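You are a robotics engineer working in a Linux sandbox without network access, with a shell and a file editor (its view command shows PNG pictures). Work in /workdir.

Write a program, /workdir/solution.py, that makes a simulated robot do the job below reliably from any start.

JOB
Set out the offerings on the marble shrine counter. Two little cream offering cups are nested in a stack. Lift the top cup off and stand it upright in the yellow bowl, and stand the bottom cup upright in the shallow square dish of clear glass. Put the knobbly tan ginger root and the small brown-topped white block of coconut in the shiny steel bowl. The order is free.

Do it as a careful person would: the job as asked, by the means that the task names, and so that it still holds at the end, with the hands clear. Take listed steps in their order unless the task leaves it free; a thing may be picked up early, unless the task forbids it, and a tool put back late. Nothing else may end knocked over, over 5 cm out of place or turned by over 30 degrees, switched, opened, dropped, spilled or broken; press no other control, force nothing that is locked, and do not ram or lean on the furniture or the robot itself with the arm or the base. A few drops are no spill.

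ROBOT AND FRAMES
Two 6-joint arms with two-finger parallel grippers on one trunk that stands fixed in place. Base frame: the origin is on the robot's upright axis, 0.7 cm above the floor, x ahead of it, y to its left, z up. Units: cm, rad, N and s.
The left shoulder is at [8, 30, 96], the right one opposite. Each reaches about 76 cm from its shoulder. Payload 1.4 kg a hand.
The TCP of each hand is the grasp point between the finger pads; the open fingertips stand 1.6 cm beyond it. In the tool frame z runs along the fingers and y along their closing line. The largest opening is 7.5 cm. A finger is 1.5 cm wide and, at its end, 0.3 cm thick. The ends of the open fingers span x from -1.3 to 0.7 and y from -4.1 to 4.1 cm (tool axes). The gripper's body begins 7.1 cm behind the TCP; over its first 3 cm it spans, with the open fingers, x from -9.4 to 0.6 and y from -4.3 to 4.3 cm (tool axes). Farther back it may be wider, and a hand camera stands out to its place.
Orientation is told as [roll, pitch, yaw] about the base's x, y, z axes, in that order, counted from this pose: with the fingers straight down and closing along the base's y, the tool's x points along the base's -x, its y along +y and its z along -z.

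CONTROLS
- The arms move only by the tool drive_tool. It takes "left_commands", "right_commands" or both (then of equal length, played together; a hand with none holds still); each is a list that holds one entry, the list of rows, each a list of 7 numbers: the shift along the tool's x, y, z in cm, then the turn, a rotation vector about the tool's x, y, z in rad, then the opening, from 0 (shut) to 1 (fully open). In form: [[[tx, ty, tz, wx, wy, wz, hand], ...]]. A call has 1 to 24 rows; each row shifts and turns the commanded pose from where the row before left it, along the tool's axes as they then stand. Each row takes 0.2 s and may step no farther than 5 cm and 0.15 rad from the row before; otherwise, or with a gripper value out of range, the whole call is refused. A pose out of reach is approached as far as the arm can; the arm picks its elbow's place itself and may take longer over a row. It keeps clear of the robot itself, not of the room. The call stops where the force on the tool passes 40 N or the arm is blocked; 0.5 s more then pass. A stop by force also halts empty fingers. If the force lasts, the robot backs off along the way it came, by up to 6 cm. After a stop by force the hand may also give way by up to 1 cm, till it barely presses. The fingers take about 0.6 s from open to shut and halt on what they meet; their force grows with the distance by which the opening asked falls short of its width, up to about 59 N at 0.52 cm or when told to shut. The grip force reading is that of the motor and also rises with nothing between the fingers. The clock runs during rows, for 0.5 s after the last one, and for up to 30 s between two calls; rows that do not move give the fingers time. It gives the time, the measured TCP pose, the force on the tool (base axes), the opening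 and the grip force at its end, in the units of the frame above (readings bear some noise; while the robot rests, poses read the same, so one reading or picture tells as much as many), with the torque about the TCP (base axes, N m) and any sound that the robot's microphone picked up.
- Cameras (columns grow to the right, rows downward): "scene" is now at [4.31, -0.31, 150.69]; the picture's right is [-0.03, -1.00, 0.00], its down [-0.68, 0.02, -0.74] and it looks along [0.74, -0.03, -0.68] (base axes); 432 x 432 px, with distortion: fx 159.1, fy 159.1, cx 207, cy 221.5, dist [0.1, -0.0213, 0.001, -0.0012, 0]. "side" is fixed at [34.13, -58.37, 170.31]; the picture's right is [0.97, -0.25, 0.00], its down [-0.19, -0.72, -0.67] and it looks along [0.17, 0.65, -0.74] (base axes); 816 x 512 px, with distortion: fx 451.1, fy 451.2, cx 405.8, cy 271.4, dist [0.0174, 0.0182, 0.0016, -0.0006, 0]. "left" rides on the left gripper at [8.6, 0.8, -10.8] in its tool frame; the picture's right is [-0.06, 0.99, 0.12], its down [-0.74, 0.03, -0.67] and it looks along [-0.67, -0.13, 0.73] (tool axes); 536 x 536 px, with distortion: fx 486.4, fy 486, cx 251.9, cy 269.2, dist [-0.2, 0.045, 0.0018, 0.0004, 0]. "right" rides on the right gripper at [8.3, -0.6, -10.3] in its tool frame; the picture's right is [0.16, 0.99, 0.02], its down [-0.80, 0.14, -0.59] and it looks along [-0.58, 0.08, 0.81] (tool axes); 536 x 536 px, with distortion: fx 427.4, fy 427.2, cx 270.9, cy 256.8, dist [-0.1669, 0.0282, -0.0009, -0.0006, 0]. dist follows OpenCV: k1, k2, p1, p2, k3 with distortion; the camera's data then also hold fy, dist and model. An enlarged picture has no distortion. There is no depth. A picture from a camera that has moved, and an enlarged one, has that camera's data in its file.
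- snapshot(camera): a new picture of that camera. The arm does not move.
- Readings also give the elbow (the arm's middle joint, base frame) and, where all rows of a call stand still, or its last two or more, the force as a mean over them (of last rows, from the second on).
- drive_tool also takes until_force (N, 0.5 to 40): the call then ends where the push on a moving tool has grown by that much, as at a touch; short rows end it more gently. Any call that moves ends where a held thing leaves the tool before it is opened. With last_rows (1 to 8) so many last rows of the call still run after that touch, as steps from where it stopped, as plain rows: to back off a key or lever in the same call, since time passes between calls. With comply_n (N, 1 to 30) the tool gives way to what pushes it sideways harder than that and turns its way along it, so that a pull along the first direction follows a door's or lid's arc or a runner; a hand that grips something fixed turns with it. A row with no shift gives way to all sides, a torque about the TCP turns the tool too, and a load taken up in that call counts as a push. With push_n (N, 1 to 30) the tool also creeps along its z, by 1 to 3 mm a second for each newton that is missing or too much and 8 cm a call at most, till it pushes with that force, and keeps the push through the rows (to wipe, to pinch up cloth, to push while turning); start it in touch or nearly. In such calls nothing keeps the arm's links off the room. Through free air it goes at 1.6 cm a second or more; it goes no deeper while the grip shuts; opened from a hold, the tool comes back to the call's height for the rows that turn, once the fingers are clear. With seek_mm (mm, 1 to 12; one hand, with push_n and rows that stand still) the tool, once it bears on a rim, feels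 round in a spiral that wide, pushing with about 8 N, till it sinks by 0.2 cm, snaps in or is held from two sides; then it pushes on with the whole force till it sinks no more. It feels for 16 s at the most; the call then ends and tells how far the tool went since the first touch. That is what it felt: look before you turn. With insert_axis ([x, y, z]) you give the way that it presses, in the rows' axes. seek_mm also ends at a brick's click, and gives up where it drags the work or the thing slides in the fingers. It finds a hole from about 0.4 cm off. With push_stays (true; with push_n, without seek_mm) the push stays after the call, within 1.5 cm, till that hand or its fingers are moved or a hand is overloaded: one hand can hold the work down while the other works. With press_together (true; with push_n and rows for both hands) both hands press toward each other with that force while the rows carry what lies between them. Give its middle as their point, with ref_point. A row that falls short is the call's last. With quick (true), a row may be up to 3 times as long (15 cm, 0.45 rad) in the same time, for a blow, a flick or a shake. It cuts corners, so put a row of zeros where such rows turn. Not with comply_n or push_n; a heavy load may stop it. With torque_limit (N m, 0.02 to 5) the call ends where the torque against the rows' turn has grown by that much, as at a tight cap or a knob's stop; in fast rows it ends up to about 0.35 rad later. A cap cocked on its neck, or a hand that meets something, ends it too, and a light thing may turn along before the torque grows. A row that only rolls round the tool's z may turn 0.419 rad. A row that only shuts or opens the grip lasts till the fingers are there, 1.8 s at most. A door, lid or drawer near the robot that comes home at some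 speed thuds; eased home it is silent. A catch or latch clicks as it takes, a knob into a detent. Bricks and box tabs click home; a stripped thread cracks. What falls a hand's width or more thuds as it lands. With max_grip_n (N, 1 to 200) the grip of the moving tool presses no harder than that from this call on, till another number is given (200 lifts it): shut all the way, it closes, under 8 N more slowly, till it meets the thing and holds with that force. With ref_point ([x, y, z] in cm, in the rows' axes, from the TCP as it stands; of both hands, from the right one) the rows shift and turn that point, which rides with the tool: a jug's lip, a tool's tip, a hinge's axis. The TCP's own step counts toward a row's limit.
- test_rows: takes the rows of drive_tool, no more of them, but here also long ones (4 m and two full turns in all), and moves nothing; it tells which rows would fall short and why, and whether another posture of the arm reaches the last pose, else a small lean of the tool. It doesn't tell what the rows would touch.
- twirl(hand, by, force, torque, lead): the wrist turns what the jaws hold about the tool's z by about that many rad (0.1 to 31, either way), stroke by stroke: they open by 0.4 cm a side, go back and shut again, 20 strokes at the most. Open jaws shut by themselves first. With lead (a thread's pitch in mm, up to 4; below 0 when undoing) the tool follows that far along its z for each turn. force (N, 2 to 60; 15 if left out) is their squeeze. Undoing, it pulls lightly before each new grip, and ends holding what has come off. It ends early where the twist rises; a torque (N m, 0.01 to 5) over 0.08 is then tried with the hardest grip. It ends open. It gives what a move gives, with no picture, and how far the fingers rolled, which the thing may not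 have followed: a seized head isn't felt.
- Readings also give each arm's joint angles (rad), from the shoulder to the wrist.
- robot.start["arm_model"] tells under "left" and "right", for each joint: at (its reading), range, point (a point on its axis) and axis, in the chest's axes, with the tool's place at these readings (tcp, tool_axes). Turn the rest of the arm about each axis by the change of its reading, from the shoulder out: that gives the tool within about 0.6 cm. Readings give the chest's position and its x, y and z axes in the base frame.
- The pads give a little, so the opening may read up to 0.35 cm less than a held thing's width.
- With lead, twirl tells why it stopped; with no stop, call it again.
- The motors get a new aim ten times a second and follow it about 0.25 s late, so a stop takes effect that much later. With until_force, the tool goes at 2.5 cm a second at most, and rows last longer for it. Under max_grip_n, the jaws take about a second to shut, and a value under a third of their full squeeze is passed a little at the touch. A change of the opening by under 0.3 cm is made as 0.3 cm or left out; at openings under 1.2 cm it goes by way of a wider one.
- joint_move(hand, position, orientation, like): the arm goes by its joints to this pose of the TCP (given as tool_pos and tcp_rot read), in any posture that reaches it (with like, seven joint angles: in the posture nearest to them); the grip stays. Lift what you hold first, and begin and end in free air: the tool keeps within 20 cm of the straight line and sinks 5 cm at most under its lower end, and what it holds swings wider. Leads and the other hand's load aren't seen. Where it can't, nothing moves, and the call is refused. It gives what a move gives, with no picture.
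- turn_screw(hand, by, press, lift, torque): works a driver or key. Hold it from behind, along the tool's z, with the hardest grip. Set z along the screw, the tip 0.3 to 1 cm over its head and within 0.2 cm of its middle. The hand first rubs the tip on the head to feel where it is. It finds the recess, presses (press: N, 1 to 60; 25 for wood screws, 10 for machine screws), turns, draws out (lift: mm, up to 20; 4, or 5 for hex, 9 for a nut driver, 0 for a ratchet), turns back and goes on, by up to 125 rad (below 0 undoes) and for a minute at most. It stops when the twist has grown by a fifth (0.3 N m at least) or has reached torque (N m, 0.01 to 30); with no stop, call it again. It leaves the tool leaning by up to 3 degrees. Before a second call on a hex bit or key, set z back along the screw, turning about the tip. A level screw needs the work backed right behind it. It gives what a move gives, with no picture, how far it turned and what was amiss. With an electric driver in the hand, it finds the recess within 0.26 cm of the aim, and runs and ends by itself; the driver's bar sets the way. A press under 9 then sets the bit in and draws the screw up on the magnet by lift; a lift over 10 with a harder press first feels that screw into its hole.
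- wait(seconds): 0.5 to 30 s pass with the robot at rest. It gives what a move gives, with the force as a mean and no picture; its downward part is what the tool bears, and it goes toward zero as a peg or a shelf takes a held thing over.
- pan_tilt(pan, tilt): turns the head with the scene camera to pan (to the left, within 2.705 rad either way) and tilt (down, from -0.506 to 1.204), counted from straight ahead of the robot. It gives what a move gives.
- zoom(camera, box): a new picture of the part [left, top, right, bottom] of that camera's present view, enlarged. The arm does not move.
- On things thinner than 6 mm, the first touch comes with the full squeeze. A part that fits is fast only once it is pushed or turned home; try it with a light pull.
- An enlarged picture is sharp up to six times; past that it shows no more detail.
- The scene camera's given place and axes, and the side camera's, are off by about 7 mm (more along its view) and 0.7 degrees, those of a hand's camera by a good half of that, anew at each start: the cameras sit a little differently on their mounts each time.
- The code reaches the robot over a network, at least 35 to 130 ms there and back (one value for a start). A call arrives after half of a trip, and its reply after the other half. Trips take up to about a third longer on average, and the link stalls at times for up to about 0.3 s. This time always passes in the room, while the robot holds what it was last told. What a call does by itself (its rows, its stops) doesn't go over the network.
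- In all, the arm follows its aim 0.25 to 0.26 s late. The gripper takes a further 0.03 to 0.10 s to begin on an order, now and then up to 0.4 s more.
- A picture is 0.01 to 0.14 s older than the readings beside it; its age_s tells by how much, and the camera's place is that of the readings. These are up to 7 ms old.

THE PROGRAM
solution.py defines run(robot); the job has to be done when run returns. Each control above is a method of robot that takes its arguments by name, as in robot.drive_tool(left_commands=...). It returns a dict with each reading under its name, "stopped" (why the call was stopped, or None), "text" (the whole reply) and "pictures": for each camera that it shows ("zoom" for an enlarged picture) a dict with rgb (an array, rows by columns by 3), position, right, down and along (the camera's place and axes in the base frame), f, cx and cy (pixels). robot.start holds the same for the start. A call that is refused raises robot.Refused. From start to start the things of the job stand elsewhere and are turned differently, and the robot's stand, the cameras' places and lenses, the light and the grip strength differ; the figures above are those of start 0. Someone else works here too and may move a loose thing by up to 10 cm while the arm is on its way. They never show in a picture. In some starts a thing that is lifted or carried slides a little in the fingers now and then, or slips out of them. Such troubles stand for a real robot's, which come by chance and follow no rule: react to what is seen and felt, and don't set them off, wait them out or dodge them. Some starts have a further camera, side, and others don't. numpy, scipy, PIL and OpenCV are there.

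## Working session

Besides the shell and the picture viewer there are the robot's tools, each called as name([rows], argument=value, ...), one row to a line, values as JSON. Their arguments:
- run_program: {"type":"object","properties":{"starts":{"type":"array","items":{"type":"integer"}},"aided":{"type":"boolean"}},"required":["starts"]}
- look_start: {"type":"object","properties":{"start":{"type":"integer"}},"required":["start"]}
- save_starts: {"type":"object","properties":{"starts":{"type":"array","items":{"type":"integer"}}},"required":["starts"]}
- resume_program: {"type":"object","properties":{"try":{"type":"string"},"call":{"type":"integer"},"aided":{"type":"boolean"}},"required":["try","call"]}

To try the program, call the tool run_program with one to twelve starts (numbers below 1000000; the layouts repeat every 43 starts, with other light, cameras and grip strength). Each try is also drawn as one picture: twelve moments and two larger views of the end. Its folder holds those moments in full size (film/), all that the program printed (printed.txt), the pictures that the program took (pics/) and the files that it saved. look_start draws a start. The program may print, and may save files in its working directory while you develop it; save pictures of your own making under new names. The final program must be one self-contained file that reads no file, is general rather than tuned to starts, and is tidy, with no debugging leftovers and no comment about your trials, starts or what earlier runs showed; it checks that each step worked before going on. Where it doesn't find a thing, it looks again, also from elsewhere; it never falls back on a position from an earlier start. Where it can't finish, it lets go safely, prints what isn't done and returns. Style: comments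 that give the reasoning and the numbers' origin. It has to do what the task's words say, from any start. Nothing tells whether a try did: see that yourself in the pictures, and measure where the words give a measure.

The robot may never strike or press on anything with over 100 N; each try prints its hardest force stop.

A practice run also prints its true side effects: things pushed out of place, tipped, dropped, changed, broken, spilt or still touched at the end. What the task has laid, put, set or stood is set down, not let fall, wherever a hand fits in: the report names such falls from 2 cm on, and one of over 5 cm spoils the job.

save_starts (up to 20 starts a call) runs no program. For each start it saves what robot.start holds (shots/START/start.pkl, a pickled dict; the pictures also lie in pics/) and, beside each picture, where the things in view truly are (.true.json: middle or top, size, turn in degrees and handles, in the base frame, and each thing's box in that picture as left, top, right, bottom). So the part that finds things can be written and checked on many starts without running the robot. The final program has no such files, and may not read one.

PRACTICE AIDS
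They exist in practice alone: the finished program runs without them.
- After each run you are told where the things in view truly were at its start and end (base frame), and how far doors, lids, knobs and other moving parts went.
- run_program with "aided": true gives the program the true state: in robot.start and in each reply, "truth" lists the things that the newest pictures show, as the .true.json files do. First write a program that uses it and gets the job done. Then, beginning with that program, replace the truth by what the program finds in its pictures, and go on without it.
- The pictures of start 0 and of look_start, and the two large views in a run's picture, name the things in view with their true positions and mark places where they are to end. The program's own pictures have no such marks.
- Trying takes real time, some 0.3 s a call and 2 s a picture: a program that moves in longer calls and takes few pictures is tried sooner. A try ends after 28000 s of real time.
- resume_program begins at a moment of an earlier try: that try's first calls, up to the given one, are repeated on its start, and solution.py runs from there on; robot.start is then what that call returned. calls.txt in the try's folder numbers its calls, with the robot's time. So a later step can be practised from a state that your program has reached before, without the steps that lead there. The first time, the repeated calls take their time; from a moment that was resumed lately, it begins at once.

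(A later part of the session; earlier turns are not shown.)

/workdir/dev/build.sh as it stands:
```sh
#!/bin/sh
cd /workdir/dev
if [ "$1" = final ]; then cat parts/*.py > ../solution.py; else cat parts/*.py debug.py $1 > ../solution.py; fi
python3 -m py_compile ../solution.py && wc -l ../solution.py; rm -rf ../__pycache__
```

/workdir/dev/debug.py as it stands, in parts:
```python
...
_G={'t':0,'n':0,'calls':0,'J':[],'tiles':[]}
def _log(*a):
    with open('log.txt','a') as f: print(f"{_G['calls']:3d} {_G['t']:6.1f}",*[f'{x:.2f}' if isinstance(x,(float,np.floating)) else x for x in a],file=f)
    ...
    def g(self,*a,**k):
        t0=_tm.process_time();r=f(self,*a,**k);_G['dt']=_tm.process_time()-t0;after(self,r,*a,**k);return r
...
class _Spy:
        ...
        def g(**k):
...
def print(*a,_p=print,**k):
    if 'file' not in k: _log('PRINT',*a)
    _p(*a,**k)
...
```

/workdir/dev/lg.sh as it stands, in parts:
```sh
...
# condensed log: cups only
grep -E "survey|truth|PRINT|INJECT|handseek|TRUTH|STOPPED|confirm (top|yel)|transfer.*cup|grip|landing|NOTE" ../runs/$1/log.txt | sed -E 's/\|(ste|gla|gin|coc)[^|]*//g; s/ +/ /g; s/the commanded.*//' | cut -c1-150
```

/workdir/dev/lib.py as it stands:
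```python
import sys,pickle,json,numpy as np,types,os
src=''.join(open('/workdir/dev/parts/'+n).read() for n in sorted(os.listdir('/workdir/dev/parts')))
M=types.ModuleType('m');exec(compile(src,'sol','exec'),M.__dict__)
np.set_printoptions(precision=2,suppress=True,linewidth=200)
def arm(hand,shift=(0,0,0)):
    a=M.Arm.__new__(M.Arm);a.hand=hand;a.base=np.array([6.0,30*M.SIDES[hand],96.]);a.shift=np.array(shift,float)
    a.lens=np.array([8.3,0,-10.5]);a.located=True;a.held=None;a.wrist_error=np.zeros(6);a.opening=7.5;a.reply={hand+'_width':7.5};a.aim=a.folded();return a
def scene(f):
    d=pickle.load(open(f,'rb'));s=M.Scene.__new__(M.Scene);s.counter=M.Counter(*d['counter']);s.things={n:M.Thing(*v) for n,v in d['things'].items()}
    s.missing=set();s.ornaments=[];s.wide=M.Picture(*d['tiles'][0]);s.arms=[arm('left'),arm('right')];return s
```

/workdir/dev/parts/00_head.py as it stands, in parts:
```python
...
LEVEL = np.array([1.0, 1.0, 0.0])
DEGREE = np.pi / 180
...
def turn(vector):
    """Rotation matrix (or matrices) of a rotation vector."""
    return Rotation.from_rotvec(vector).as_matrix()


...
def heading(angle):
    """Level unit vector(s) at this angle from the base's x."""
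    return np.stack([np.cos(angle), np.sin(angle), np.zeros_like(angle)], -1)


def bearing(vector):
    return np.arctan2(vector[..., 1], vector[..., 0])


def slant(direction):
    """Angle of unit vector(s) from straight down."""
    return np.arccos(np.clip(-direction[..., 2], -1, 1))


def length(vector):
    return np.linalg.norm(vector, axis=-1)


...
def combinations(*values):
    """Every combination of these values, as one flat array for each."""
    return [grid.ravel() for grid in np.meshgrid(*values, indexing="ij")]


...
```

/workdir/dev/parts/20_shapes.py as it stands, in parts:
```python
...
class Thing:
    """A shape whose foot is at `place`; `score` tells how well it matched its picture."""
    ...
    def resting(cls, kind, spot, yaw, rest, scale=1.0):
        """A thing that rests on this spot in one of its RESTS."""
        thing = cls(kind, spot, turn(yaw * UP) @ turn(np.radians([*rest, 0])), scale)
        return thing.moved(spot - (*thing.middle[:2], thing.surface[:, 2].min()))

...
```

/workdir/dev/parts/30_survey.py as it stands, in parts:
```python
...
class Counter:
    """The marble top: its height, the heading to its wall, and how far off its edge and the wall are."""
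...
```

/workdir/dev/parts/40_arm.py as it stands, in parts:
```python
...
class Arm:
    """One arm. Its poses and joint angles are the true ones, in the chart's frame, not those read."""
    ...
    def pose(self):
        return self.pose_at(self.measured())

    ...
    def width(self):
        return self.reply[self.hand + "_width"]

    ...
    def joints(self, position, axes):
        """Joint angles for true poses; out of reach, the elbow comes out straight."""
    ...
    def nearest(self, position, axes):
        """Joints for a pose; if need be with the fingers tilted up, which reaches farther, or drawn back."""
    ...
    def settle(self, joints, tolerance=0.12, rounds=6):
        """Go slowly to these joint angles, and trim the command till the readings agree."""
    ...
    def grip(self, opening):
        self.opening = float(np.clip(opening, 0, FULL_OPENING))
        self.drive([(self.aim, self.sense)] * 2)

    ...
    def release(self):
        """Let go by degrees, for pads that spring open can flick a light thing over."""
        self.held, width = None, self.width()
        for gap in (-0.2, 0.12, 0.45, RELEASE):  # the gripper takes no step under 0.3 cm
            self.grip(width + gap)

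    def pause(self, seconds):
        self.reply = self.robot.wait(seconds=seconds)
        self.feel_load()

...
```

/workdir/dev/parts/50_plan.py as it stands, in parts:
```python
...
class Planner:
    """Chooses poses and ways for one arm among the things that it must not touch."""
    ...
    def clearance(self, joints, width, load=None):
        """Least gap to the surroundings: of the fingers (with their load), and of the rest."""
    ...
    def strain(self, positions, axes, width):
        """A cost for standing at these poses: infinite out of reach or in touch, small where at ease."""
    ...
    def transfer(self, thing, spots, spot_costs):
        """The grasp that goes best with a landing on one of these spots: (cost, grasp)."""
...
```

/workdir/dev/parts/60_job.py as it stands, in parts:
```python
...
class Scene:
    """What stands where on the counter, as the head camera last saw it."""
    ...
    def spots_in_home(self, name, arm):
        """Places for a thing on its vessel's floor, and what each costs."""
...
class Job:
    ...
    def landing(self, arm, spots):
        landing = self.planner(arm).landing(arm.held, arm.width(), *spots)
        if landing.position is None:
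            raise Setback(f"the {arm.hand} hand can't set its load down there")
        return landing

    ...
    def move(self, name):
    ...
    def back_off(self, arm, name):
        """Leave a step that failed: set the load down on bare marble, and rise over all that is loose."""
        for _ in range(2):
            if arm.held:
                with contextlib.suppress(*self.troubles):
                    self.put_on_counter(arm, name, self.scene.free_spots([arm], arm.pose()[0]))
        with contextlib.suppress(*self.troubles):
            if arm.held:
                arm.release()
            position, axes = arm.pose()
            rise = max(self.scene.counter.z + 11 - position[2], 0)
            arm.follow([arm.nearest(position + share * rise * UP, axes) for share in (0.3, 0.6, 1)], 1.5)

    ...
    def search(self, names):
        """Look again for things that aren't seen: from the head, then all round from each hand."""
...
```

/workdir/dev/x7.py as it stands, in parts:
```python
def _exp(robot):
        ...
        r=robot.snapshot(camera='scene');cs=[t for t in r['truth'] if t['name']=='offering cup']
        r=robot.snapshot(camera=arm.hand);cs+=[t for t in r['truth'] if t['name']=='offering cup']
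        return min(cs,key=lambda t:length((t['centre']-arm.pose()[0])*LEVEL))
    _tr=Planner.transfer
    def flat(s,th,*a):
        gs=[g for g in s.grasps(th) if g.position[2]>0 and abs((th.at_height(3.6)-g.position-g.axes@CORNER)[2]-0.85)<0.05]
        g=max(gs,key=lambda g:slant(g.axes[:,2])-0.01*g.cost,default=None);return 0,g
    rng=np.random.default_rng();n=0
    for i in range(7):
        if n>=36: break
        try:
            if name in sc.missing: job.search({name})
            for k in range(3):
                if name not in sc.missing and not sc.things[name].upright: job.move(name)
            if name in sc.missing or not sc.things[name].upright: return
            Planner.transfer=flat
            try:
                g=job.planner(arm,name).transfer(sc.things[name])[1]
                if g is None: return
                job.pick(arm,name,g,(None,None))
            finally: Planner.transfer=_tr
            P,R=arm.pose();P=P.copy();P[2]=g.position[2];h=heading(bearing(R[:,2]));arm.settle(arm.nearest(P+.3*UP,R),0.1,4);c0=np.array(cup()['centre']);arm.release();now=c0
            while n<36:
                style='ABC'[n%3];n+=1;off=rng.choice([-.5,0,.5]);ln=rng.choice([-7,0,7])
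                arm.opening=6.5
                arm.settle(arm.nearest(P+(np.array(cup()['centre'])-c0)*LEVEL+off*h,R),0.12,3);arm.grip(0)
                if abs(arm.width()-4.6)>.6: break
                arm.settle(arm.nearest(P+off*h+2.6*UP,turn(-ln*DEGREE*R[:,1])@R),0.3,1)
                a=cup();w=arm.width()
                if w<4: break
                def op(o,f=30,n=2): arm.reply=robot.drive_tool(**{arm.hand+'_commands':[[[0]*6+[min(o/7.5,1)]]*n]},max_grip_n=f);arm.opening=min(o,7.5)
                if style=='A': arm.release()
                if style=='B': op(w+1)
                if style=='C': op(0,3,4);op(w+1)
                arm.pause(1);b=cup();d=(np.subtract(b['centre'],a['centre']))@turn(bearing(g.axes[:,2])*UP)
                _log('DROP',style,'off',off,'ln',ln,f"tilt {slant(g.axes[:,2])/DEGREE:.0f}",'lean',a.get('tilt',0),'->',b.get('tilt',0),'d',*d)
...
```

```bash
cd /workdir/dev; cat > t7.py <<'EOF'
from lib import *
for kind,yaw in (('ginger',0),('ginger',30),('ginger',60),('ginger',90),('coconut',0),('coconut',90)):
    out=[]
    for D in (50,55,58,62,65,68,70,72,74):
        a=arm('right');C=M.Counter(95.3,0,D-20,D+20);sc=M.Scene.__new__(M.Scene)
        Y=M.Thing('steel',[8+D,-30,C.z]);S=M.Thing.resting(kind,np.array([6,-30,C.z])+(D-10)*M.heading(np.array(.4)),.4+yaw*M.DEGREE,(0,0));sc.things={'steel':Y}
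        sp=sc.spots_in_home(kind,a);P=M.Planner(a,C,[Y]);c,g=P.transfer(S,*sp)
        if not g: out.append('none');continue
        L=P.landing(g.held,g.width,*sp);j=a.joints(L.position,L.axes);f,r=P.clearance(j[None],g.width+M.RELEASE)
        out.append(f"{D}: {L.fall:.1f} w{g.width:.0f} t{M.slant(L.axes[:,2])/M.DEGREE:.0f}/{M.slant(g.axes[:,2])/M.DEGREE:.0f} s{L.spot[0]-8-D:.0f},{L.spot[1]+30:.0f}")
    print(kind,yaw,' | '.join(out))
EOF
python3 t7.py; cd ../runs; for s in 54 66 59 65 73 71 51 46; do echo $s $(grep -E "landing|transfer.*(gin|coc).*grasp|grip 0.00" 037_start$s/log.txt | awk '/transfer/{k=$5} /grip/{printf "\n%s w%s", k,$6} /landing/{if(k)printf " %s",$10}' | grep -E "^(gin|coc)"); done
```

```text
ginger 0 50: 0.4 w3 t42/30 s1,-2 | 55: 0.4 w3 t48/38 s1,-2 | 58: 1.0 w3 t48/42 s1,-2 | 62: 1.5 w3 t54/44 s1,2 | 65: 2.4 w3 t60/46 s0,-2 | 68: 2.0 w3 t60/46 s-2,0 | 70: 3.4 w3 t66/48 s-2,0 | 72: 4.5 w3 t72/50 s-2,0 | none
ginger 30 50: 0.4 w3 t42/30 s1,-2 | 55: 0.4 w3 t48/38 s1,-2 | 58: 0.9 w3 t48/40 s1,-2 | 62: 1.4 w3 t54/46 s1,-2 | 65: 2.3 w3 t60/48 s0,2 | 68: 2.0 w3 t60/46 s-2,0 | 70: 3.4 w3 t66/48 s-2,0 | 72: 4.5 w3 t72/50 s-2,0 | none
ginger 60 50: 0.4 w3 t42/30 s1,-2 | 55: 0.5 w3 t48/32 s1,-2 | 58: 1.1 w3 t48/32 s1,2 | 62: 1.5 w3 t54/44 s1,2 | 65: 2.4 w3 t60/50 s0,2 | 68: 1.8 w3 t60/50 s-2,0 | 70: 3.4 w3 t66/52 s-2,0 | 72: 4.5 w6 t72/54 s-2,0 | none
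ginger 90 50: 0.3 w3 t42/30 s1,-2 | 55: 0.5 w3 t48/34 s1,2 | 58: 1.0 w3 t48/42 s1,2 | 62: 1.5 w3 t54/50 s1,2 | 65: 1.9 w6 t60/46 s0,0 | 68: 3.2 w6 t60/46 s-2,0 | 70: 3.5 w6 t66/48 s-2,0 | 72: 4.5 w6 t72/48 s-3,0 | none
coconut 0 50: 0.7 w3 t42/20 s1,-2 | 55: 0.9 w3 t48/28 s1,-2 | 58: 1.1 w3 t48/34 s1,-2 | 62: 1.5 w3 t54/36 s1,-2 | 65: 2.4 w3 t60/42 s0,2 | 68: 1.9 w3 t60/50 s-2,0 | 70: 3.7 w3 t66/48 s-2,0 | 72: 3.4 w3 t66/44 s-3,0 | none
coconut 90 50: 0.2 w4 t30/40 s0,0 | 55: 0.1 w4 t42/42 s1,0 | 58: 0.5 w4 t42/40 s0,0 | 62: 2.0 w4 t60/42 s1,2 | 65: 2.9 w4 t60/40 s0,-2 | 68: 3.4 w4 t66/46 s0,-2 | 70: 3.9 w4 t66/44 s-2,0 | 72: 4.5 w4 t72/48 s-2,0 | none
54 ginger w5.83 2.83 2.83 coconut w2.78 2.47 2.47 coconut w4.46 1.76 2.01 coconut w4.48 0.01 0.01
66 ginger w5.88 3.63 3.63 coconut w2.79 2.96 2.76 coconut w4.65 -0.00 -0.00
59 ginger w2.67 3.66 3.66 coconut w3.98 3.62 3.37
65 ginger w2.70 3.75 3.75 coconut w2.81 3.80 3.55
73 ginger w2.66 3.80 3.80 coconut w2.80 3.01 3.01 coconut w4.58 0.18 0.18 coconut w4.48 0.00 0.00
71 ginger w2.67 2.50 3.06 coconut w2.79 3.29 3.27
51 ginger w2.66 4.20 4.45 coconut w2.81 0.20 0.40 coconut w4.00 0.40 0.40 coconut w4.00 4.50 4.49
46 ginger w2.69 3.53 3.53 coconut w2.78 3.60 3.10
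```

```bash
cd /workdir/dev; cat > t8.py <<'EOF'
from lib import *
from numpy import radians as rad
UP=M.UP
def rim_pinches(bowl,depth,mis):
    (r0,h0),(r1,h1)=bowl.shape.wall[-2:]*bowl.scale
    flare=np.arctan2(r1-r0,h1-h0)+mis
    az,sw=M.combinations(rad(np.arange(0,360,4)),rad(np.arange(-76,77,2)+.01))
    out=M.heading(az);normal=np.cos(flare)*out-np.sin(flare)*UP;down=-np.sin(flare)*out-np.cos(flare)*UP;along=M.heading(az+np.pi/2)
    z=np.cos(sw)[:,None]*down+np.sin(sw)[:,None]*along;y=-np.sign(sw)[:,None]*normal
    axes=np.stack([np.cross(y,z),y,z],-1)
    corner=bowl.place+(r1-.3)*out+h1*UP+depth*(down+np.tan(sw)[:,None]/2*along)
    return corner-axes@M.CORNER,axes,az,sw
for kind in ('yellow','steel'):
  for depth,mis in ((1.2,0),(0.9,0),(0.9,.15)):
    out=[]
    for D in (64,68,70,71,72,73,74,75):
        a=arm('right');C=M.Counter(95.3,0,D-15,D+20);Y=M.Thing(kind,[8+D,-30,C.z]);P=M.Planner(a,C,[Y])
        p,R,az,sw=rim_pinches(Y,depth,mis);c=P.strain(p,R,3.0);i=np.argmin(c+M.slant(R[...,2]))
        j=a.joints(p[i],R[i]);f,r=P.clearance(j[None],3.)
        out.append(f"{D}: n{np.isfinite(c).sum()} c{c[i]:.1f} az{np.degrees(az[i])-180:.0f} t{M.slant(R[i,:,2])/M.DEGREE:.0f} y{np.degrees(j[4]):.0f} r{np.degrees(j[5]):.0f} f{f[0]:.1f} r{r[0]:.1f}" if np.isfinite(c[i]) else f'{D}: none')
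    print(kind,depth,mis,' | '.join(out))
EOF
python3 t8.py
```

```text
yellow 1.2 0 64: n408 c0.0 az56 t54 y-10 r36 f1.1 r3.9 | 68: n158 c0.0 az60 t64 y-14 r32 f1.1 r2.4 | 70: n58 c0.2 az-60 t70 y18 r-31 f1.0 r0.9 | 71: n20 c0.6 az60 t70 y-18 r31 f1.0 r0.9 | 72: none | 73: none | 74: none | 75: none
yellow 0.9 0 64: n462 c0.0 az56 t54 y-10 r36 f1.2 r4.2 | 68: n200 c0.0 az-60 t64 y14 r-32 f1.2 r2.7 | 70: n94 c0.1 az60 t70 y-18 r31 f1.1 r1.2 | 71: n46 c0.4 az60 t70 y-18 r31 f1.1 r1.2 | 72: n10 c1.4 az-60 t73 y21 r-30 f1.1 r0.2 | 73: none | 74: none | 75: none
yellow 0.9 0.15 64: n652 c0.0 az40 t49 y-11 r53 f1.2 r4.9 | 68: n312 c0.0 az56 t61 y-9 r41 f1.3 r3.9 | 70: n176 c0.0 az60 t68 y-11 r39 f1.3 r2.4 | 71: n112 c0.0 az60 t71 y-15 r38 f1.2 r1.5 | 72: n56 c0.2 az-56 t73 y21 r-40 f1.2 r1.0 | 73: n14 c0.7 az56 t73 y-21 r40 f1.2 r1.0 | 74: none | 75: none
steel 1.2 0 64: n210 c0.0 az64 t56 y-15 r21 f1.3 r3.2 | 68: n36 c0.2 az64 t64 y-18 r19 f1.2 r1.2 | 70: none | 71: none | 72: none | 73: none | 74: none | 75: none
steel 0.9 0 64: n252 c0.0 az68 t56 y-10 r18 f1.4 r3.6 | 68: n70 c0.1 az-68 t66 y14 r-16 f1.4 r0.9 | 70: n10 c1.1 az-64 t68 y20 r-18 f1.4 r0.4 | 71: none | 72: none | 73: none | 74: none | 75: none
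steel 0.9 0.15 64: n330 c0.0 az60 t54 y-10 r29 f1.3 r4.0 | 68: n118 c0.0 az68 t65 y-9 r23 f1.4 r1.6 | 70: n35 c0.3 az60 t67 y-19 r27 f1.4 r1.1 | 71: n8 c1.0 az-60 t69 y20 r-27 f1.4 r0.5 | 72: none | 73: none | 74: none | 75: none
```

```bash
cd /workdir/dev; python3 - <<'EOF'
s=open('x7.py').read()
s=s.replace("style='ABC'[n%3];n+=1;off=rng.choice([-.5,0,.5]);ln=rng.choice([-7,0,7])","style='A';H=(0.8,1.3,1.8)[min(n//7,2)];n+=1;off=rng.choice([-.3,0,.3]);ln=rng.choice([-6,-3,3,6])")
s=s.replace("P+off*h+2.6*UP,turn(-ln*DEGREE*R[:,1])@R),0.3,1)","P+off*h+H*UP,turn(-ln*DEGREE*R[:,1])@R),0.15,3)").replace('range(7):\n        if n>=36','range(2):\n        if n>=22').replace('n<36','n<22')
open('x7.py','w').write(s)
EOF
sh build.sh x7.py; grep -v " part " ../runs/039_start94/log.txt | awk '$1>96' | cut -c1-200 | head -40
```

```text
1789 ../solution.py
100  124.4   settle [ 0.12 -0.02  0.05] trim [  2 -10   1  -7  -5  -2] F [4.3, 0.3, 0.6]
101  126.1   grip 0.00 -> 4.67 27.10
102  127.8   settle [-0.22 -0.05  0.09] trim [  2 -10   1  -7  -5  -2] F [-4.9, -1.5, -1.8]
108  131.0 DROP B off -0.50 ln -7 tilt 70 lean 7 -> 76 d -4.28 1.96 -2.70
115  137.2 survey |yel 59.2,-31.9 1.55 |ste 76.1,-9.0 1.41 |gla 57.1,-51.8 1.37 |gin 57.3,8.5 1.55 |coc 60.9,24.0 1.35 |top 59.2,-31.7 1.50H |bot 55.9,-18.0 1.45 L75/172 8.7s
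115  137.2   truth |cup0 59.9,-30.7 y160 t0 |yell 59.4,-30.8 y-16 t0 |cup1 54.5,-16.6 y-106 t76 |glas 56.9,-50.1 y167 t0 |ging 57.8,9.7 y2 t0 |stee 76.8,-8.0 y-120 t0 |coco 61.6,25.3 y4 t0
115  137.2 transfer left cup reach 67 13.93 grasp 1.69 yaw -9 tilt 70 4.70 0.1s
115  137.2 transfer right cup reach 49 37.21 grasp 0.63 yaw -6 tilt 55 4.70 0.3s
117  151.2   look l NOREG [0. 0. 0.] [0. 0. 0.]
117  151.2   confirm bottom cup 0.09 [-0.99 -0.55 -0.24]
117  151.2 PRINT Moving the bottom cup: the bottom cup is no longer where it was.
124  157.2 survey |yel 59.2,-31.9 1.55 |ste 76.1,-9.0 1.42 |gla 57.1,-51.8 1.38 |gin 57.3,8.5 1.55 |coc 60.9,24.0 1.36 |top 59.2,-31.7 1.50H |bot 55.9,-18.0 1.46 L75/172 9.0s
124  157.2   truth |cup0 59.9,-30.7 y160 t0 |yell 59.4,-30.8 y-16 t0 |cup1 54.5,-16.6 y-106 t76 |glas 56.9,-50.1 y167 t0 |ging 57.8,9.7 y2 t0 |stee 76.8,-8.0 y-120 t0 |coco 61.6,25.3 y4 t0
124  157.2 transfer left cup reach 67 13.91 grasp 1.69 yaw -9 tilt 70 4.70 0.1s
124  157.2 transfer right cup reach 49 37.21 grasp 0.63 yaw -6 tilt 55 4.70 0.3s
126  171.5   look l NOREG [0. 0. 0.] [0. 0. 0.]
126  171.5   confirm bottom cup 0.11 [-1.07 -0.49 -0.22]
126  171.5 PRINT Moving the bottom cup: the bottom cup is no longer where it was.
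133  177.6 survey |yel 59.2,-31.9 1.54 |ste 76.1,-9.0 1.42 |gla 57.1,-51.8 1.37 |gin 57.3,8.5 1.54 |coc 60.9,24.0 1.35 |top 59.2,-31.7 1.50H |bot 55.9,-18.0 1.46 L75/172 8.4s
133  177.6   truth |cup0 59.9,-30.7 y160 t0 |yell 59.4,-30.8 y-16 t0 |cup1 54.5,-16.6 y-106 t76 |glas 56.9,-50.1 y167 t0 |ging 57.8,9.7 y2 t0 |stee 76.8,-8.0 y-120 t0 |coco 61.6,25.3 y4 t0
133  177.6 transfer left cup reach 67 13.92 grasp 1.69 yaw -9 tilt 70 4.70 0.1s
133  177.6 transfer right cup reach 49 37.21 grasp 0.63 yaw -6 tilt 55 4.70 0.3s
135  191.3   look l NOREG [0. 0. 0.] [0. 0. 0.]
135  191.3   confirm bottom cup 0.11 [-1.01 -0.25 -0.13]
135  191.3 PRINT Moving the bottom cup: the bottom cup is no longer where it was.
142  197.4 survey |yel 59.2,-31.9 1.55 |ste 76.1,-9.0 1.41 |gla 57.1,-51.8 1.36 |gin 57.3,8.5 1.55 |coc 60.9,24.0 1.35 |top 59.2,-31.7 1.50H |bot 55.9,-18.0 1.46 L75/172 8.6s
142  197.4   truth |cup0 59.9,-30.7 y160 t0 |yell 59.4,-30.8 y-16 t0 |cup1 54.5,-16.6 y-106 t76 |glas 56.9,-50.1 y167 t0 |ging 57.8,9.7 y2 t0 |stee 76.8,-8.0 y-120 t0 |coco 61.6,25.3 y4 t0
142  197.4 end cpu 65.06 rss 432
```

run_program(starts=[94,102,114,116], aided=true)

```text
start 94: the program ran to its end; ended at 385 s after 358 calls; force stops 0; side effects: offering cup tipped; picture: runs/040_start94/film.png
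truly, at the start (base frame, cm): offering cup middle [59.7, -17.1, 98.5], turned 175.0 degrees; yellow dish middle [59.4, -30.8, 98.6], turned -16.0 degrees; offering cup middle [59.7, -17.1, 97.3], turned 175.0 degrees; glass ashtray middle [56.9, -50.1, 96.8], turned 167.0 degrees; fresh ginger root middle [57.8, 9.7, 96.6], turned 2.0 degrees; weighing bowl middle [76.8, -8.0, 98.3], turned -120.0 degrees; dried coconut piece middle [61.6, 25.3, 96.3], turned 4.0 degrees; incense bowl middle [70.1, 38.8, 100.1], turned 124.0 degrees
truly, at the end (base frame, cm): offering cup middle [59.6, -30.9, 97.7], turned 160.0 degrees; yellow dish middle [59.4, -30.8, 98.6], turned -16.0 degrees; offering cup middle [61.7, -18.7, 97.4], turned -59.0 degrees; glass ashtray middle [56.9, -50.1, 96.8], turned 167.0 degrees; fresh ginger root middle [57.8, 9.7, 96.6], turned 2.0 degrees; weighing bowl middle [76.8, -8.0, 98.3], turned -120.0 degrees; dried coconut piece middle [61.6, 25.3, 96.3], turned 4.0 degrees

start 102: the program ran to its end; ended at 336 s after 297 calls; force stops 0; side effects: offering cup tipped; picture: runs/040_start102/film.png
truly, at the start (base frame, cm): offering cup middle [59.3, -8.9, 97.0], turned 177.0 degrees; yellow dish middle [59.3, -21.7, 97.1], turned -94.0 degrees; offering cup middle [59.3, -8.9, 95.8], turned 177.0 degrees; glass ashtray middle [55.6, -41.8, 95.3], turned 64.0 degrees; fresh ginger root middle [56.6, 16.1, 95.1], turned 82.0 degrees; weighing bowl middle [75.8, 10.7, 96.8], turned -40.0 degrees; dried coconut piece middle [63.5, 36.1, 94.8], turned 144.0 degrees; incense bowl middle [68.0, 48.5, 98.5], turned 170.0 degrees; pagoda ornament middle [72.9, -32.2, 109.4], turned 179.0 degrees;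 pagoda ornament middle [78.5, 32.3, 106.4], turned 131.0 degrees
truly, at the end (base frame, cm): offering cup middle [59.3, -21.7, 96.2], turned 161.0 degrees; yellow dish middle [59.3, -21.7, 97.1], turned -94.0 degrees; offering cup middle [53.5, -2.9, 95.8], turned -138.0 degrees; glass ashtray middle [55.6, -41.8, 95.3], turned 64.0 degrees; fresh ginger root middle [56.6, 16.1, 95.1], turned 82.0 degrees; weighing bowl middle [75.8, 10.7, 96.8], turned -40.0 degrees; dried coconut piece middle [63.5, 36.1, 94.8], turned 144.0 degrees

start 114: the program ran to its end; ended at 331 s after 292 calls; force stops 0; side effects: offering cup tipped; picture: runs/040_start114/film.png
truly, at the start (base frame, cm): offering cup middle [57.8, 1.3, 97.2], turned -179.0 degrees; yellow dish middle [63.0, -18.5, 97.3], turned -89.0 degrees; offering cup middle [57.8, 1.3, 96.0], turned -179.0 degrees; glass ashtray middle [55.4, -33.4, 95.5], turned 65.0 degrees; fresh ginger root middle [54.5, 23.3, 95.3], turned 98.0 degrees; weighing bowl middle [74.2, 17.0, 97.0], turned 26.0 degrees; dried coconut piece middle [53.1, 34.4, 95.0], turned -53.0 degrees; incense bowl middle [61.3, 58.6, 98.7], turned 156.0 degrees
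truly, at the end (base frame, cm): offering cup middle [63.7, -18.5, 96.4], turned 160.0 degrees; yellow dish middle [63.0, -18.5, 97.3], turned -89.0 degrees; offering cup middle [59.9, 46.8, 96.0], turned -96.0 degrees; glass ashtray middle [55.4, -33.4, 95.5], turned 65.0 degrees; fresh ginger root middle [54.5, 23.3, 95.3], turned 98.0 degrees; weighing bowl middle [74.2, 17.0, 97.0], turned 26.0 degrees; dried coconut piece middle [53.1, 34.4, 95.0], turned -53.0 degrees

start 116: the program ran to its end; ended at 291 s after 257 calls; force stops 0; side effects: none; picture: runs/040_start116/film.png
truly, at the start (base frame, cm): offering cup middle [56.6, -9.3, 97.2], turned 175.0 degrees; yellow dish middle [54.1, -28.7, 97.2], turned -20.0 degrees; offering cup middle [56.6, -9.3, 96.0], turned 175.0 degrees; glass ashtray middle [54.0, -42.9, 95.4], turned 84.0 degrees; fresh ginger root middle [53.7, 20.0, 95.3], turned -174.0 degrees; weighing bowl middle [71.2, 5.0, 97.0], turned -85.0 degrees; dried coconut piece middle [63.5, 25.0, 95.0], turned 2.0 degrees; incense bowl middle [65.5, 47.9, 98.7], turned 146.0 degrees; pagoda ornament middle [77.2, 30.4, 105.7], turned -178.0 degrees; pagoda ornament middle [68.2, -32.4, 108.4], turned -155.0 degrees
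truly, at the end (base frame, cm): offering cup middle [53.8, -28.6, 96.4], turned 154.0 degrees; yellow dish middle [54.1, -28.7, 97.2], turned -20.0 degrees; offering cup middle [58.8, 32.4, 96.0], turned -46.0 degrees; glass ashtray middle [54.0, -42.9, 95.4], turned 84.0 degrees; fresh ginger root middle [53.7, 20.0, 95.3], turned -174.0 degrees; weighing bowl middle [71.2, 5.0, 97.0], turned -85.0 degrees; dried coconut piece middle [63.5, 25.0, 95.0], turned 2.0 degrees
```

```bash
cd /workdir/dev; grep -h DROP ../runs/040*/log.txt | awk '{printf "%s/%s%s%s\n",-$18,($8<0?"-":""),$12,($14>10?"TIP":(($16^2+$17^2)>.3?"m":""))}' | sort -n | tr '\n' ' '
```

```text
0.5/-6 0.6/-3 0.6/-3 0.6/-6 0.6/-6 0.6/-6 0.6/3 0.6/6 0.7/-6 0.7/3 0.7/5 0.7/6 0.8/-3 0.8/-3 0.8/3 0.8/3 0.8/6 0.9/-2TIP 0.9/-3 0.9/-3 0.9/-6 0.9/6 0.9/6 1/-4 1/3 1/3TIP 1/4 1.1/6 1.2/-6 1.3/-3TIP 1.3/3TIP 1.4/-3TIP 1.4/-7TIP 1.4/3TIP 
```

```bash
cd /workdir/dev; grep DROP ../runs/040*/log.txt | sed 's/.*start//; s/.log.txt://' | awk '$(NF)<-0.85 || $(NF-4)>10' | cut -c1-110; grep -B8 -m1 "> 7" ../runs/040_start116/log.txt | cut -c1-150
```

```text
102152  173.5 DROP A off 0.00 ln 6 tilt 70 lean 6 -> 0 d 0.25 0.13 -0.90
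102209  221.1 DROP A off 0.30 ln 3 tilt 70 lean 3 -> 76 d 3.62 -0.50 -1.00
102290  328.8 DROP A off -0.30 ln -6 tilt 70 lean 7 -> 76 d -2.71 3.11 -1.40
114135  157.9 DROP A off 0.30 ln -3 tilt 70 lean 3 -> 0 d -0.09 -0.05 -0.90
114152  171.8 DROP A off 0.30 ln -6 tilt 70 lean 6 -> 0 d -0.22 -0.01 -0.90
114170  186.7 DROP A off -0.30 ln 6 tilt 70 lean 4 -> 0 d 0.05 -0.09 -1.00
114190  202.4 DROP A off 0.00 ln -3 tilt 70 lean 2 -> 76 d -3.13 -2.19 -0.90
114267  309.0 DROP A off -0.30 ln -3 tilt 70 lean 4 -> 0 d -0.13 -0.06 -1.00
114284  322.6 DROP A off 0.30 ln 3 tilt 70 lean 3 -> 76 d 3.57 -1.61 -1.30
116146  170.7 DROP A off -0.30 ln 6 tilt 70 lean 6 -> 0 d 0.22 0.02 -0.90
116182  200.2 DROP A off -0.30 ln 3 tilt 70 lean 3 -> 0 d 0.07 0.19 -1.00
116216  228.3 DROP A off -0.30 ln -3 tilt 70 lean 3 -> 76 d -3.31 2.50 -1.40
94116  139.4 DROP A off 0.30 ln -3 tilt 70 lean 3 -> 0 d -0.22 -0.05 -0.90
94150  165.7 DROP A off 0.00 ln 6 tilt 70 lean 6 -> 0 d 0.20 -0.04 -1.10
94218  217.4 DROP A off 0.00 ln -6 tilt 70 lean 6 -> 0 d -0.10 0.02 -1.20
94233  229.0 DROP A off -0.30 ln -3 tilt 70 lean 3 -> 76 d -3.79 0.01 -1.30
94351  378.1 DROP A off 0.00 ln 3 tilt 70 lean 3 -> 76 d 3.74 -1.63 -1.40
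199  214.3 DROP A off -0.30 ln 3 tilt 70 lean 3 -> 0 d 0.00 0.00 -0.80
204  217.7   settle [ 0.02 -0.03 -0.05] trim [  2   1 -13  17  -3   3] F [-2.7, -1.7, -2.5]
205  219.6   grip 0.00 -> 4.62 27.70
207  221.4   settle [0.01 0.01 0.14] trim [  2 -10 -18  13   0   0] F [-2.7, -0.1, -3.5]
210  222.8   grip 4.42 -> 4.63 22.70
211  224.4   grip 4.74 -> 4.75 0.10
212  225.4   grip 5.07 -> 5.04 0.10
213  226.7   grip 5.62 -> 5.64 0.10
216  228.3 DROP A off -0.30 ln -3 tilt 70 lean 3 -> 76 d -3.31 2.50 -1.40
```

```bash
cd /workdir/runs; python3 - <<'EOF'
import glob,re
for f in sorted(glob.glob('0*/log.txt')):
    L=open(f).read().split('\n');fall=None;last='';touch=''
    for l in L:
        if 'confirm' in l: last=l
        if 'landing' in l and 'yellow' in last:
            m=re.search(r'fall (\S+)',l);fall=float(m[1]) if m else None
        if 'touch' in l: touch=l[20:75]
        if ' survey' in l and fall is not None:
            if fall>0.45: print(f[:12],fall,re.search(r'\|top[^|]*',l)[0],touch)
            fall=None;touch=''
EOF
cd ../dev; cat > x8.py <<'EOF'

def _exp(robot):
    job=Job(robot);sc=job.scene;name='top cup';rng=np.random.default_rng()
    def cup():
        r=robot.snapshot(camera=arm.hand);cs=[t for t in r['truth'] if t['name']=='offering cup']
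        if len(cs)<2: r=robot.snapshot(camera='scene');cs+=[t for t in r['truth'] if t['name']=='offering cup']
        return min(cs,key=lambda t:length((t['centre']-arm.pose()[0])*LEVEL))
    class Stop(Exception): pass
    _r=Arm.release
    def rel(s): _G['arm']=s;raise Stop
    Arm.release=rel
    try:
        for k in range(3): job.move(name)
        return
    except Stop: pass
    Arm.release=_r;arm=_G['arm'];P,R=arm.pose();h=heading(bearing(R[:,2]));arm.release();c0=np.array(cup()['centre'])
    for n in range(21):
        H=(1.1,1.5,2.0)[n//7];off=rng.choice([-.3,0,.3]);ln=rng.choice([-3,3])
        arm.opening=6
        arm.settle(arm.nearest(P+(np.array(cup()['centre'])-c0)*LEVEL+off*h,R),0.12,3);arm.grip(0)
        if abs(arm.width()-4.6)>.6: break
        arm.settle(arm.nearest(P+off*h+H*UP,turn(-ln*DEGREE*R[:,1])@R),0.15,3)
        a=cup()
        if arm.width()<4: break
        arm.release();arm.pause(1);b=cup();d=(np.subtract(b['centre'],a['centre']))@turn(bearing(R[:,2])*UP)
        _log('DROP','A','off',off,'ln',ln,f"tilt {slant(R[:,2])/DEGREE:.0f}",'lean',a.get('tilt',0),'->',b.get('tilt',0),'d',*d)
        if b.get('tilt',0)>10: break
_run=_exp
EOF
sh build.sh x8.py
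```

```text
013_start11/ 1.32 |top 72.8,-7.3 0.74H  
013_start57/ 1.06 |top 71.8,-3.3 0.86H  
013_start86/ 0.49 |top 67.2,-4.6 0.81H  
033_start0/l 0.5 |top 67.9,-5.0 1.53H   0.06  0.06 -0.23] [(67.9, -5.7, 97.1, 1), (56.3, -3.5,
034_start43/ 0.5 |top 67.8,-6.5 1.48H   0.11  0.19 -0.55] [(67.7, -5.6, 96.7, 1), (56.4, -3.4,
037_start46/ 0.82 |top 69.3,-17.0 1.52H   0.02 -0.12  0.37] [(70.2, -16.7, 99.5, 3), (54.6, -7.9
037_start54/ 2.01 |top 73.3,-5.7 1.35H   0.05 -0.02 -0.36] [(73.7, -6.5, 99.1, 6), (62.0, 1.4, 
037_start57/ 0.81 |top 71.8,-2.5 1.54H  -0.06  0.15 -0.18] [(71.9, -3.9, 97.6, 2), (56.3, -2.2,
037_start63/ 2.63 |top 72.6,-4.0 1.44H   0.15 -0.02 -0.98] [(72.8, -3.8, 99.8, 5), (60.0, 2.0, 
037_start66/ 2.07 |top 72.4,-0.6 1.16 L75/-82  -0.01  0.04  0.25] [(72.9, -4.1, 100.6, 4), (60.4, -0.5
039_start89/ 0.58 |top 70.4,-18.1 1.53H   0.26 -0.45 -0.42] [(70.6, -17.1, 98.3, 3), (54.5, -7.6
1768 ../solution.py
```

run_program(starts=[94,102,116,87], aided=true)

```text
start 94: the program ran to its end; ended at 357 s after 357 calls; force stops 0; side effects: none; picture: runs/041_start94/film.png
truly, at the start (base frame, cm): offering cup middle [59.7, -17.1, 98.5], turned 175.0 degrees; yellow dish middle [59.4, -30.8, 98.6], turned -16.0 degrees; offering cup middle [59.7, -17.1, 97.3], turned 175.0 degrees; glass ashtray middle [56.9, -50.1, 96.8], turned 167.0 degrees; fresh ginger root middle [57.8, 9.7, 96.6], turned 2.0 degrees; weighing bowl middle [76.8, -8.0, 98.3], turned -120.0 degrees; dried coconut piece middle [61.6, 25.3, 96.3], turned 4.0 degrees; incense bowl middle [70.1, 38.8, 100.1], turned 124.0 degrees
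truly, at the end (base frame, cm): offering cup middle [59.5, -30.5, 97.7], turned 137.0 degrees; yellow dish middle [59.4, -30.5, 98.6], turned -16.0 degrees; offering cup middle [59.8, -17.0, 97.3], turned 175.0 degrees; glass ashtray middle [56.9, -50.1, 96.8], turned 167.0 degrees; fresh ginger root middle [57.8, 9.7, 96.6], turned 2.0 degrees; weighing bowl middle [76.8, -8.0, 98.3], turned -120.0 degrees; dried coconut piece middle [61.6, 25.3, 96.3], turned 4.0 degrees; pagoda ornament middle [75.9, -38.4, 109.5], turned 175.0 degrees; pagoda ornament middle [72.6, -72.6, 114.2], turned -159.0 degrees

start 102: the program ran to its end; ended at 368 s after 362 calls; force stops 0; side effects: none; picture: runs/041_start102/film.png
truly, at the start (base frame, cm): offering cup middle [59.3, -8.9, 97.0], turned 177.0 degrees; yellow dish middle [59.3, -21.7, 97.1], turned -94.0 degrees; offering cup middle [59.3, -8.9, 95.8], turned 177.0 degrees; glass ashtray middle [55.6, -41.8, 95.3], turned 64.0 degrees; fresh ginger root middle [56.6, 16.1, 95.1], turned 82.0 degrees; weighing bowl middle [75.8, 10.7, 96.8], turned -40.0 degrees; dried coconut piece middle [63.5, 36.1, 94.8], turned 144.0 degrees; incense bowl middle [68.0, 48.5, 98.5], turned 170.0 degrees; pagoda ornament middle [72.9, -32.2, 109.4], turned 179.0 degrees; pagoda ornament middle [78.5, 32.3, 106.4], turned 131.0 degrees
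truly, at the end (base frame, cm): offering cup middle [59.8, -21.4, 96.2], turned 152.0 degrees; yellow dish middle [59.0, -21.8, 97.1], turned -94.0 degrees; offering cup middle [59.1, -8.8, 95.8], turned 177.0 degrees; glass ashtray middle [55.6, -41.8, 95.3], turned 64.0 degrees; fresh ginger root middle [56.6, 16.1, 95.1], turned 82.0 degrees; weighing bowl middle [75.8, 10.7, 96.8], turned -40.0 degrees; dried coconut piece middle [63.5, 36.1, 94.8], turned 144.0 degrees; pagoda ornament middle [72.9, -32.2, 109.4], turned 179.0 degrees; pagoda ornament middle [75.4, -61.8, 114.9], turned 157.0 degrees

start 116: the program ran to its end; ended at 356 s after 341 calls; force stops 0; side effects: none; picture: runs/041_start116/film.png
truly, at the start (base frame, cm): offering cup middle [56.6, -9.3, 97.2], turned 175.0 degrees; yellow dish middle [54.1, -28.7, 97.2], turned -20.0 degrees; offering cup middle [56.6, -9.3, 96.0], turned 175.0 degrees; glass ashtray middle [54.0, -42.9, 95.4], turned 84.0 degrees; fresh ginger root middle [53.7, 20.0, 95.3], turned -174.0 degrees; weighing bowl middle [71.2, 5.0, 97.0], turned -85.0 degrees; dried coconut piece middle [63.5, 25.0, 95.0], turned 2.0 degrees; incense bowl middle [65.5, 47.9, 98.7], turned 146.0 degrees; pagoda ornament middle [77.2, 30.4, 105.7], turned -178.0 degrees; pagoda ornament middle [68.2, -32.4, 108.4], turned -155.0 degrees
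truly, at the end (base frame, cm): offering cup middle [54.8, -28.7, 96.4], turned 143.0 degrees; yellow dish middle [54.0, -28.6, 97.2], turned -20.0 degrees; offering cup middle [56.6, -9.4, 96.0], turned 175.0 degrees; glass ashtray middle [54.0, -42.9, 95.4], turned 84.0 degrees; fresh ginger root middle [53.7, 20.0, 95.3], turned -174.0 degrees; weighing bowl middle [71.2, 5.0, 97.0], turned -85.0 degrees; dried coconut piece middle [63.5, 25.0, 95.0], turned 2.0 degrees; pagoda ornament middle [68.2, -32.4, 108.4], turned -155.0 degrees; pagoda ornament middle [67.9, -57.8, 115.6], turned 150.0 degrees

start 87: the program crashed; ended at 99 s after 80 calls; force stops 0; side effects: none; picture: runs/041_start87/film.png
truly, at the start (base frame, cm): offering cup middle [46.5, -0.7, 98.3], turned 174.0 degrees; yellow dish middle [43.0, -13.4, 98.3], turned 143.0 degrees; offering cup middle [46.5, -0.7, 97.1], turned 174.0 degrees; glass ashtray middle [49.1, -34.7, 96.5], turned -109.0 degrees; fresh ginger root middle [60.2, 27.3, 96.4], turned -120.0 degrees; weighing bowl middle [55.7, 10.6, 98.1], turned -8.0 degrees; dried coconut piece middle [51.1, 29.1, 96.1], turned 101.0 degrees; offering vase middle [42.5, -72.1, 103.6], turned 168.0 degrees; pagoda ornament middle [57.6, -50.5, 114.5], turned 155.0 degrees; incense bowl middle [58.3, 54.0, 99.8], turned -157.0 degrees; pagoda ornament middle [68.5, 39.4, 107.1], turned 139.0 degrees; pagoda ornament middle [61.2, -22.3, 111.4], turned 145.0 degrees
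truly, at the end (base frame, cm): offering cup middle [47.5, -16.4, 97.5], turned 146.0 degrees; yellow dish middle [47.8, -16.8, 98.3], turned 144.0 degrees; offering cup middle [46.6, -0.8, 97.1], turned 171.0 degrees; glass ashtray middle [49.1, -34.7, 96.5], turned -109.0 degrees; fresh ginger root middle [60.2, 27.3, 96.4], turned -120.0 degrees; weighing bowl middle [55.7, 10.6, 98.1], turned -8.0 degrees; dried coconut piece middle [51.1, 29.1, 96.1], turned 101.0 degrees; pagoda ornament middle [61.2, -22.3, 111.4], turned 145.0 degrees; pagoda ornament middle [57.6, -50.5, 114.5], turned 155.0 degrees
Traceback (most recent call last):
  File "solution.py", line 1738, in run
    try: _run(_Spy(robot))
         ~~~~^^^^^^^^^^^^^
  File "solution.py", line 1762, in _exp
    arm.settle(arm.nearest(P+off*h+H*UP,turn(-ln*DEGREE*R[:,1])@R),0.15,3)
    ~~~~~~~~~~^^^^^^^^^^^^^^^^^^^^^^^^^^^^^^^^^^^^^^^^^^^^^^^^^^^^^^^^^^^^
  File "solution.py", line 1667, in g
    t0=_tm.process_time();r=f(self,*a,**k);_G['dt']=_tm.process_time()-t0;after(self,r,*a,**k);return r
                            ~^^^^^^^^^^^^^
  File "solution.py", line 943, in settle
    self.follow([joints], pace=1.0)
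    ~~~~~~~~~~~^^^^^^^^^^^^^^^^^^^^
  File "solution.py", line 939, in follow
    self.drive(steps)
    ~~~~~~~~~~^^^^^^^
  File "solution.py", line 1667, in g
    t0=_tm.process_time();r=f(self,*a,**k);_G['dt']=_tm.process_time()-t0;after(self,r,*a,**k);return r
                            ~^^^^^^^^^^^^^
  File "solution.py", line 918, in drive
    raise Setback(f"the {self.hand} arm was stopped")
<run_path>.Setback: the right arm was stopped
```

```bash
cd /workdir/dev; grep -h DROP ../runs/041*/log.txt | awk '{printf "%s/%s%s%s\n",-$18,($8<0?"-":""),$12,($14>10?"TIP":(($16^2+$17^2)>.3?"m":""))}' | sort -n | tr '\n' ' '
```

```text
0.8/2 0.9/-3 1/-3 1/-3 1/-3 1/-3 1/-3 1/-3 1/3 1/3 1.1/-3 1.1/-3 1.1/3 1.2/-3 1.2/-5 1.2/3 1.2/3 1.2/3 1.2/3 1.3/-3m 1.4/-3 1.4/-3 1.4/-3m 1.4/-3m 1.4/3 1.4/3 1.4/3 1.4/3m 1.5/-3 1.5/-3 1.5/-3 1.5/-3 1.5/-3m 1.5/3 1.5/4 1.6/-3 1.6/-3 1.6/-3 1.6/-3 1.6/-4 1.7/-2 1.7/-3 1.7/-4 1.7/3 1.7/4 1.8/-3m 1.8/3 1.8/3 1.8/3 1.8/3 1.8/3m 1.9/-3 1.9/3 1.9/3 1.9/4m 2/-3 2/-3m 2/3 2/3 2/3 2/3m 2.1/-3 2.2/4m 2.3/4 2.4/-3m 
```

```bash
cd /workdir/runs; grep -B14 -m1 -E "STOPPED|NOTE" 041_start87/log.txt | cut -c1-220; grep -E "STOPPED|NOTE" 03[7-9]*/log.txt 04*/log.txt | cut -c1-220
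```

```text
 60   79.8   grip 4.58 -> 4.55 0.00
 61   80.8   grip 4.91 -> 4.88 0.10
 62   81.9   grip 5.46 -> 5.48 0.00
 64   83.5 DROP A off -0.30 ln -3 tilt 40 lean 5 -> 0 d -0.31 -0.08 -1.20
 66   84.6   settle [-0.08  0.01 -0.05] trim [  3 -10   7  -4  -5   0] F [5.5, 2.6, 2.9]
 67   86.1   grip 0.00 -> 4.46 25.50
 69   87.9   settle [-0.05 -0.03 -0.08] trim [ 3  2 -8  4 -6  6] F [-6.3, -2.8, -4.1]
 71   89.3   grip 4.26 -> 4.49 18.10
 72   90.8   grip 4.58 -> 4.59 0.00
 73   91.8   grip 4.91 -> 4.88 0.10
 74   92.9   grip 5.46 -> 5.48 0.10
 76   94.5 DROP A off 0.00 ln -3 tilt 40 lean 3 -> 0 d -0.30 0.02 -1.10
 78   95.6   settle [0.11 0.09 0.02] trim [ 3  2 -8  4 -6  6] F [6.5, 2.6, 2.9]
 79   97.3   grip 0.00 -> 4.46 25.80
 80   99.3 STOPPED stopped in row 2 (right hand): the held thing left the tool; the commanded pose is now the measured one
037_start54/log.txt: 22   47.6 STOPPED stopped in row 1 (right hand): the held thing left the tool; the commanded pose is now the measured one
038_start8/log.txt:268  362.2 STOPPED stopped in row 5 (right hand): the held thing left the tool; the commanded pose is now the measured one
039_start116/log.txt:125  193.2 STOPPED stopped in row 12 (right hand): the held thing left the tool; the commanded pose is now the measured one
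039_start116/log.txt:207  320.8 STOPPED stopped in row 5 (right hand): the held thing left the tool; the commanded pose is now the measured one
039_start116/log.txt:226  354.8 STOPPED stopped in row 10 (right hand): the held thing left the tool; the commanded pose is now the measured one
039_start116/log.txt:359  537.7 STOPPED stopped in row 5 (right hand): the held thing left the tool; the commanded pose is now the measured one
039_start89/log.txt:188  252.4 STOPPED stopped in row 5 (right hand): the held thing left the tool; the commanded pose is now the measured one
039_start89/log.txt:636  807.6 NOTE heard crash
041_start87/log.txt: 80   99.3 STOPPED stopped in row 2 (right hand): the held thing left the tool; the commanded pose is now the measured one
```

```bash
cd /workdir/runs; grep -E "TRUTH" 039_start89/log.txt | cut -c1-120; awk '$1>=540' 039_start89/log.txt | grep -vE "settle|glance|grip [45]" | sed -E 's/\|(ste|gla|gin|coc)[^|]*//g' | cut -c1-170 | head -60
```

```text
641  813.6 TRUTH moved yellow [69.6, -17.3, 98.8] [74.8, -15.8, 98.8]
642  814.9 TRUTH moved yellow [74.8, -15.8, 98.8] [75.1, -15.0, 99.2]
645  820.0 TRUTH moved yellow [75.1, -15.0, 99.2] [74.6, -16.2, 99.8]
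646  821.9 TRUTH moved yellow [74.6, -16.2, 99.8] [74.8, -14.8, 98.8]
540  691.6 DROP C off 0.50 ln 7 tilt 70 lean 7 -> 75 d 4.87 -1.04 -2.60
548  700.1 survey |yel 70.2,-18.1 1.59 |top 70.4,-18.1 1.52H |bot 52.6,-53.6 1.31 L75/-37 7.1s
548  700.1   truth |cup0 70.4,-17.4 y161 t0 |yell 69.6,-17.3 y-179 t0 |cup1 52.9,-53.2 y43 t75 
548  700.1 transfer left cup reach 94 none 0.0s
548  700.1 transfer right cup reach 50 12.67 grasp 1.06 yaw -9 tilt 34 4.70 0.3s
551  714.8   look r reg [-0.76 -1.4  -0.14] [-3.16  0.16  1.23]
551  714.8   confirm bottom cup 0.67 [0.01 0.02 0.06]
552  714.8 transfer right cup reach 50 12.21 grasp 0.60 yaw -16 tilt 32 4.70 0.3s
554  717.4   look r reg [-0.44 -1.98 -0.35] [-2.77 -0.28  1.48]
554  717.4   confirm bottom cup 0.77 [-0.06  0.03  0.1 ]
560  722.6   look r reg [-0.52 -1.52 -0.3 ] [-2.77  0.39  0.94]
560  722.6   confirm bottom cup 0.70 [ 0.03 -0.02  0.06]
564  725.6   look r reg [-0.47 -1.64 -0.32] [-2.78  0.32  0.97]
564  725.6   confirm bottom cup 0.72 [ 0.02 -0.02  0.04]
565  727.9   grip 0.00 -> 4.59 28.40
567  729.5   look r reg [-0.5  -1.65 -0.32] [-2.76 -0.05  1.19] held [1.45 0.1  0.21] lean 72 0.62
567  729.5   landing 11.17 yaw 4 tilt 95 fall 0.23 0.0s
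569  734.5   look r NOREG [-0.5  -1.65 -0.32] [-2.76 -0.05  1.19] held [1.45 0.1  0.21] lean 10 0.62
569  734.5   landing 11.17 yaw 4 tilt 95 fall 0.23 0.0s
577  741.0   touch [ 0.02 -0.04  0.27] [(70.4, -17.4, 98.0, 0), (49.7, -29.4, 97.7, 8)]
588  751.8 survey |yel 70.2,-18.1 1.59 |top 70.4,-18.1 1.52H |bot 50.4,-30.5 1.20 9.6s
588  751.8   truth |cup0 70.4,-17.4 y161 t0 |yell 69.6,-17.3 y-179 t0 |cup1 49.5,-29.4 y47 t0 
590  766.2   look r reg [-1.16 -1.31 -0.13] [-3.06  0.55  1.1 ]
590  766.2   confirm bottom cup 0.54 [-0.07 -0.03  0.01]
593  769.5   look r NOREG [-1.16 -1.31 -0.14] [-3.06  0.55  1.1 ]
593  769.5   confirm bottom cup 0.58 [-0.09  0.13  0.32]
595  771.0   look r NOREG [-1.16 -1.31 -0.47] [-3.06  0.55  1.1 ]
595  771.0   confirm bottom cup -1.00 [-0.09  0.13  0.32]
596  773.0   grip 0.00 -> 4.66 27.50
598  774.6   look r NOREG [-1.16 -1.31 -0.47] [-3.06  0.55  1.1 ] held [ 1.49 -0.03  1.55] lean 1 0.68
613  788.3   grip 0.00 -> 4.66 28.60
624  796.9 DROP A off -0.50 ln 0 tilt 70 lean 1 -> 0 d 0.00 0.00 -2.60
630  802.2   grip 0.00 -> 4.66 27.60
636  807.6 NOTE heard crash
638  807.6 DROP B off -0.50 ln -7 tilt 70 lean 7 -> 0 d 21.94 10.44 -2.20
641  813.6 TRUTH moved yellow [69.6, -17.3, 98.8] [74.8, -15.8, 98.8]
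642  814.9 TRUTH moved yellow [74.8, -15.8, 98.8] [75.1, -15.0, 99.2]
645  820.0 TRUTH moved yellow [75.1, -15.0, 99.2] [74.6, -16.2, 99.8]
645  820.0   grip 0.00 -> 0.00 26.90
646  821.9 TRUTH moved yellow [74.6, -16.2, 99.8] [74.8, -14.8, 98.8]
653  828.4 survey |yel 75.2,-15.5 1.50 |top 76.2,-14.7 1.54H |bot MISSING 16.7s
653  828.4   truth |cup0 76.4,-14.0 y133 t0 |yell 74.8,-14.8 y157 t0 |cup1 -2126.9,32.1 y68 t32 
653  828.4 end cpu 174.07 rss 431
```

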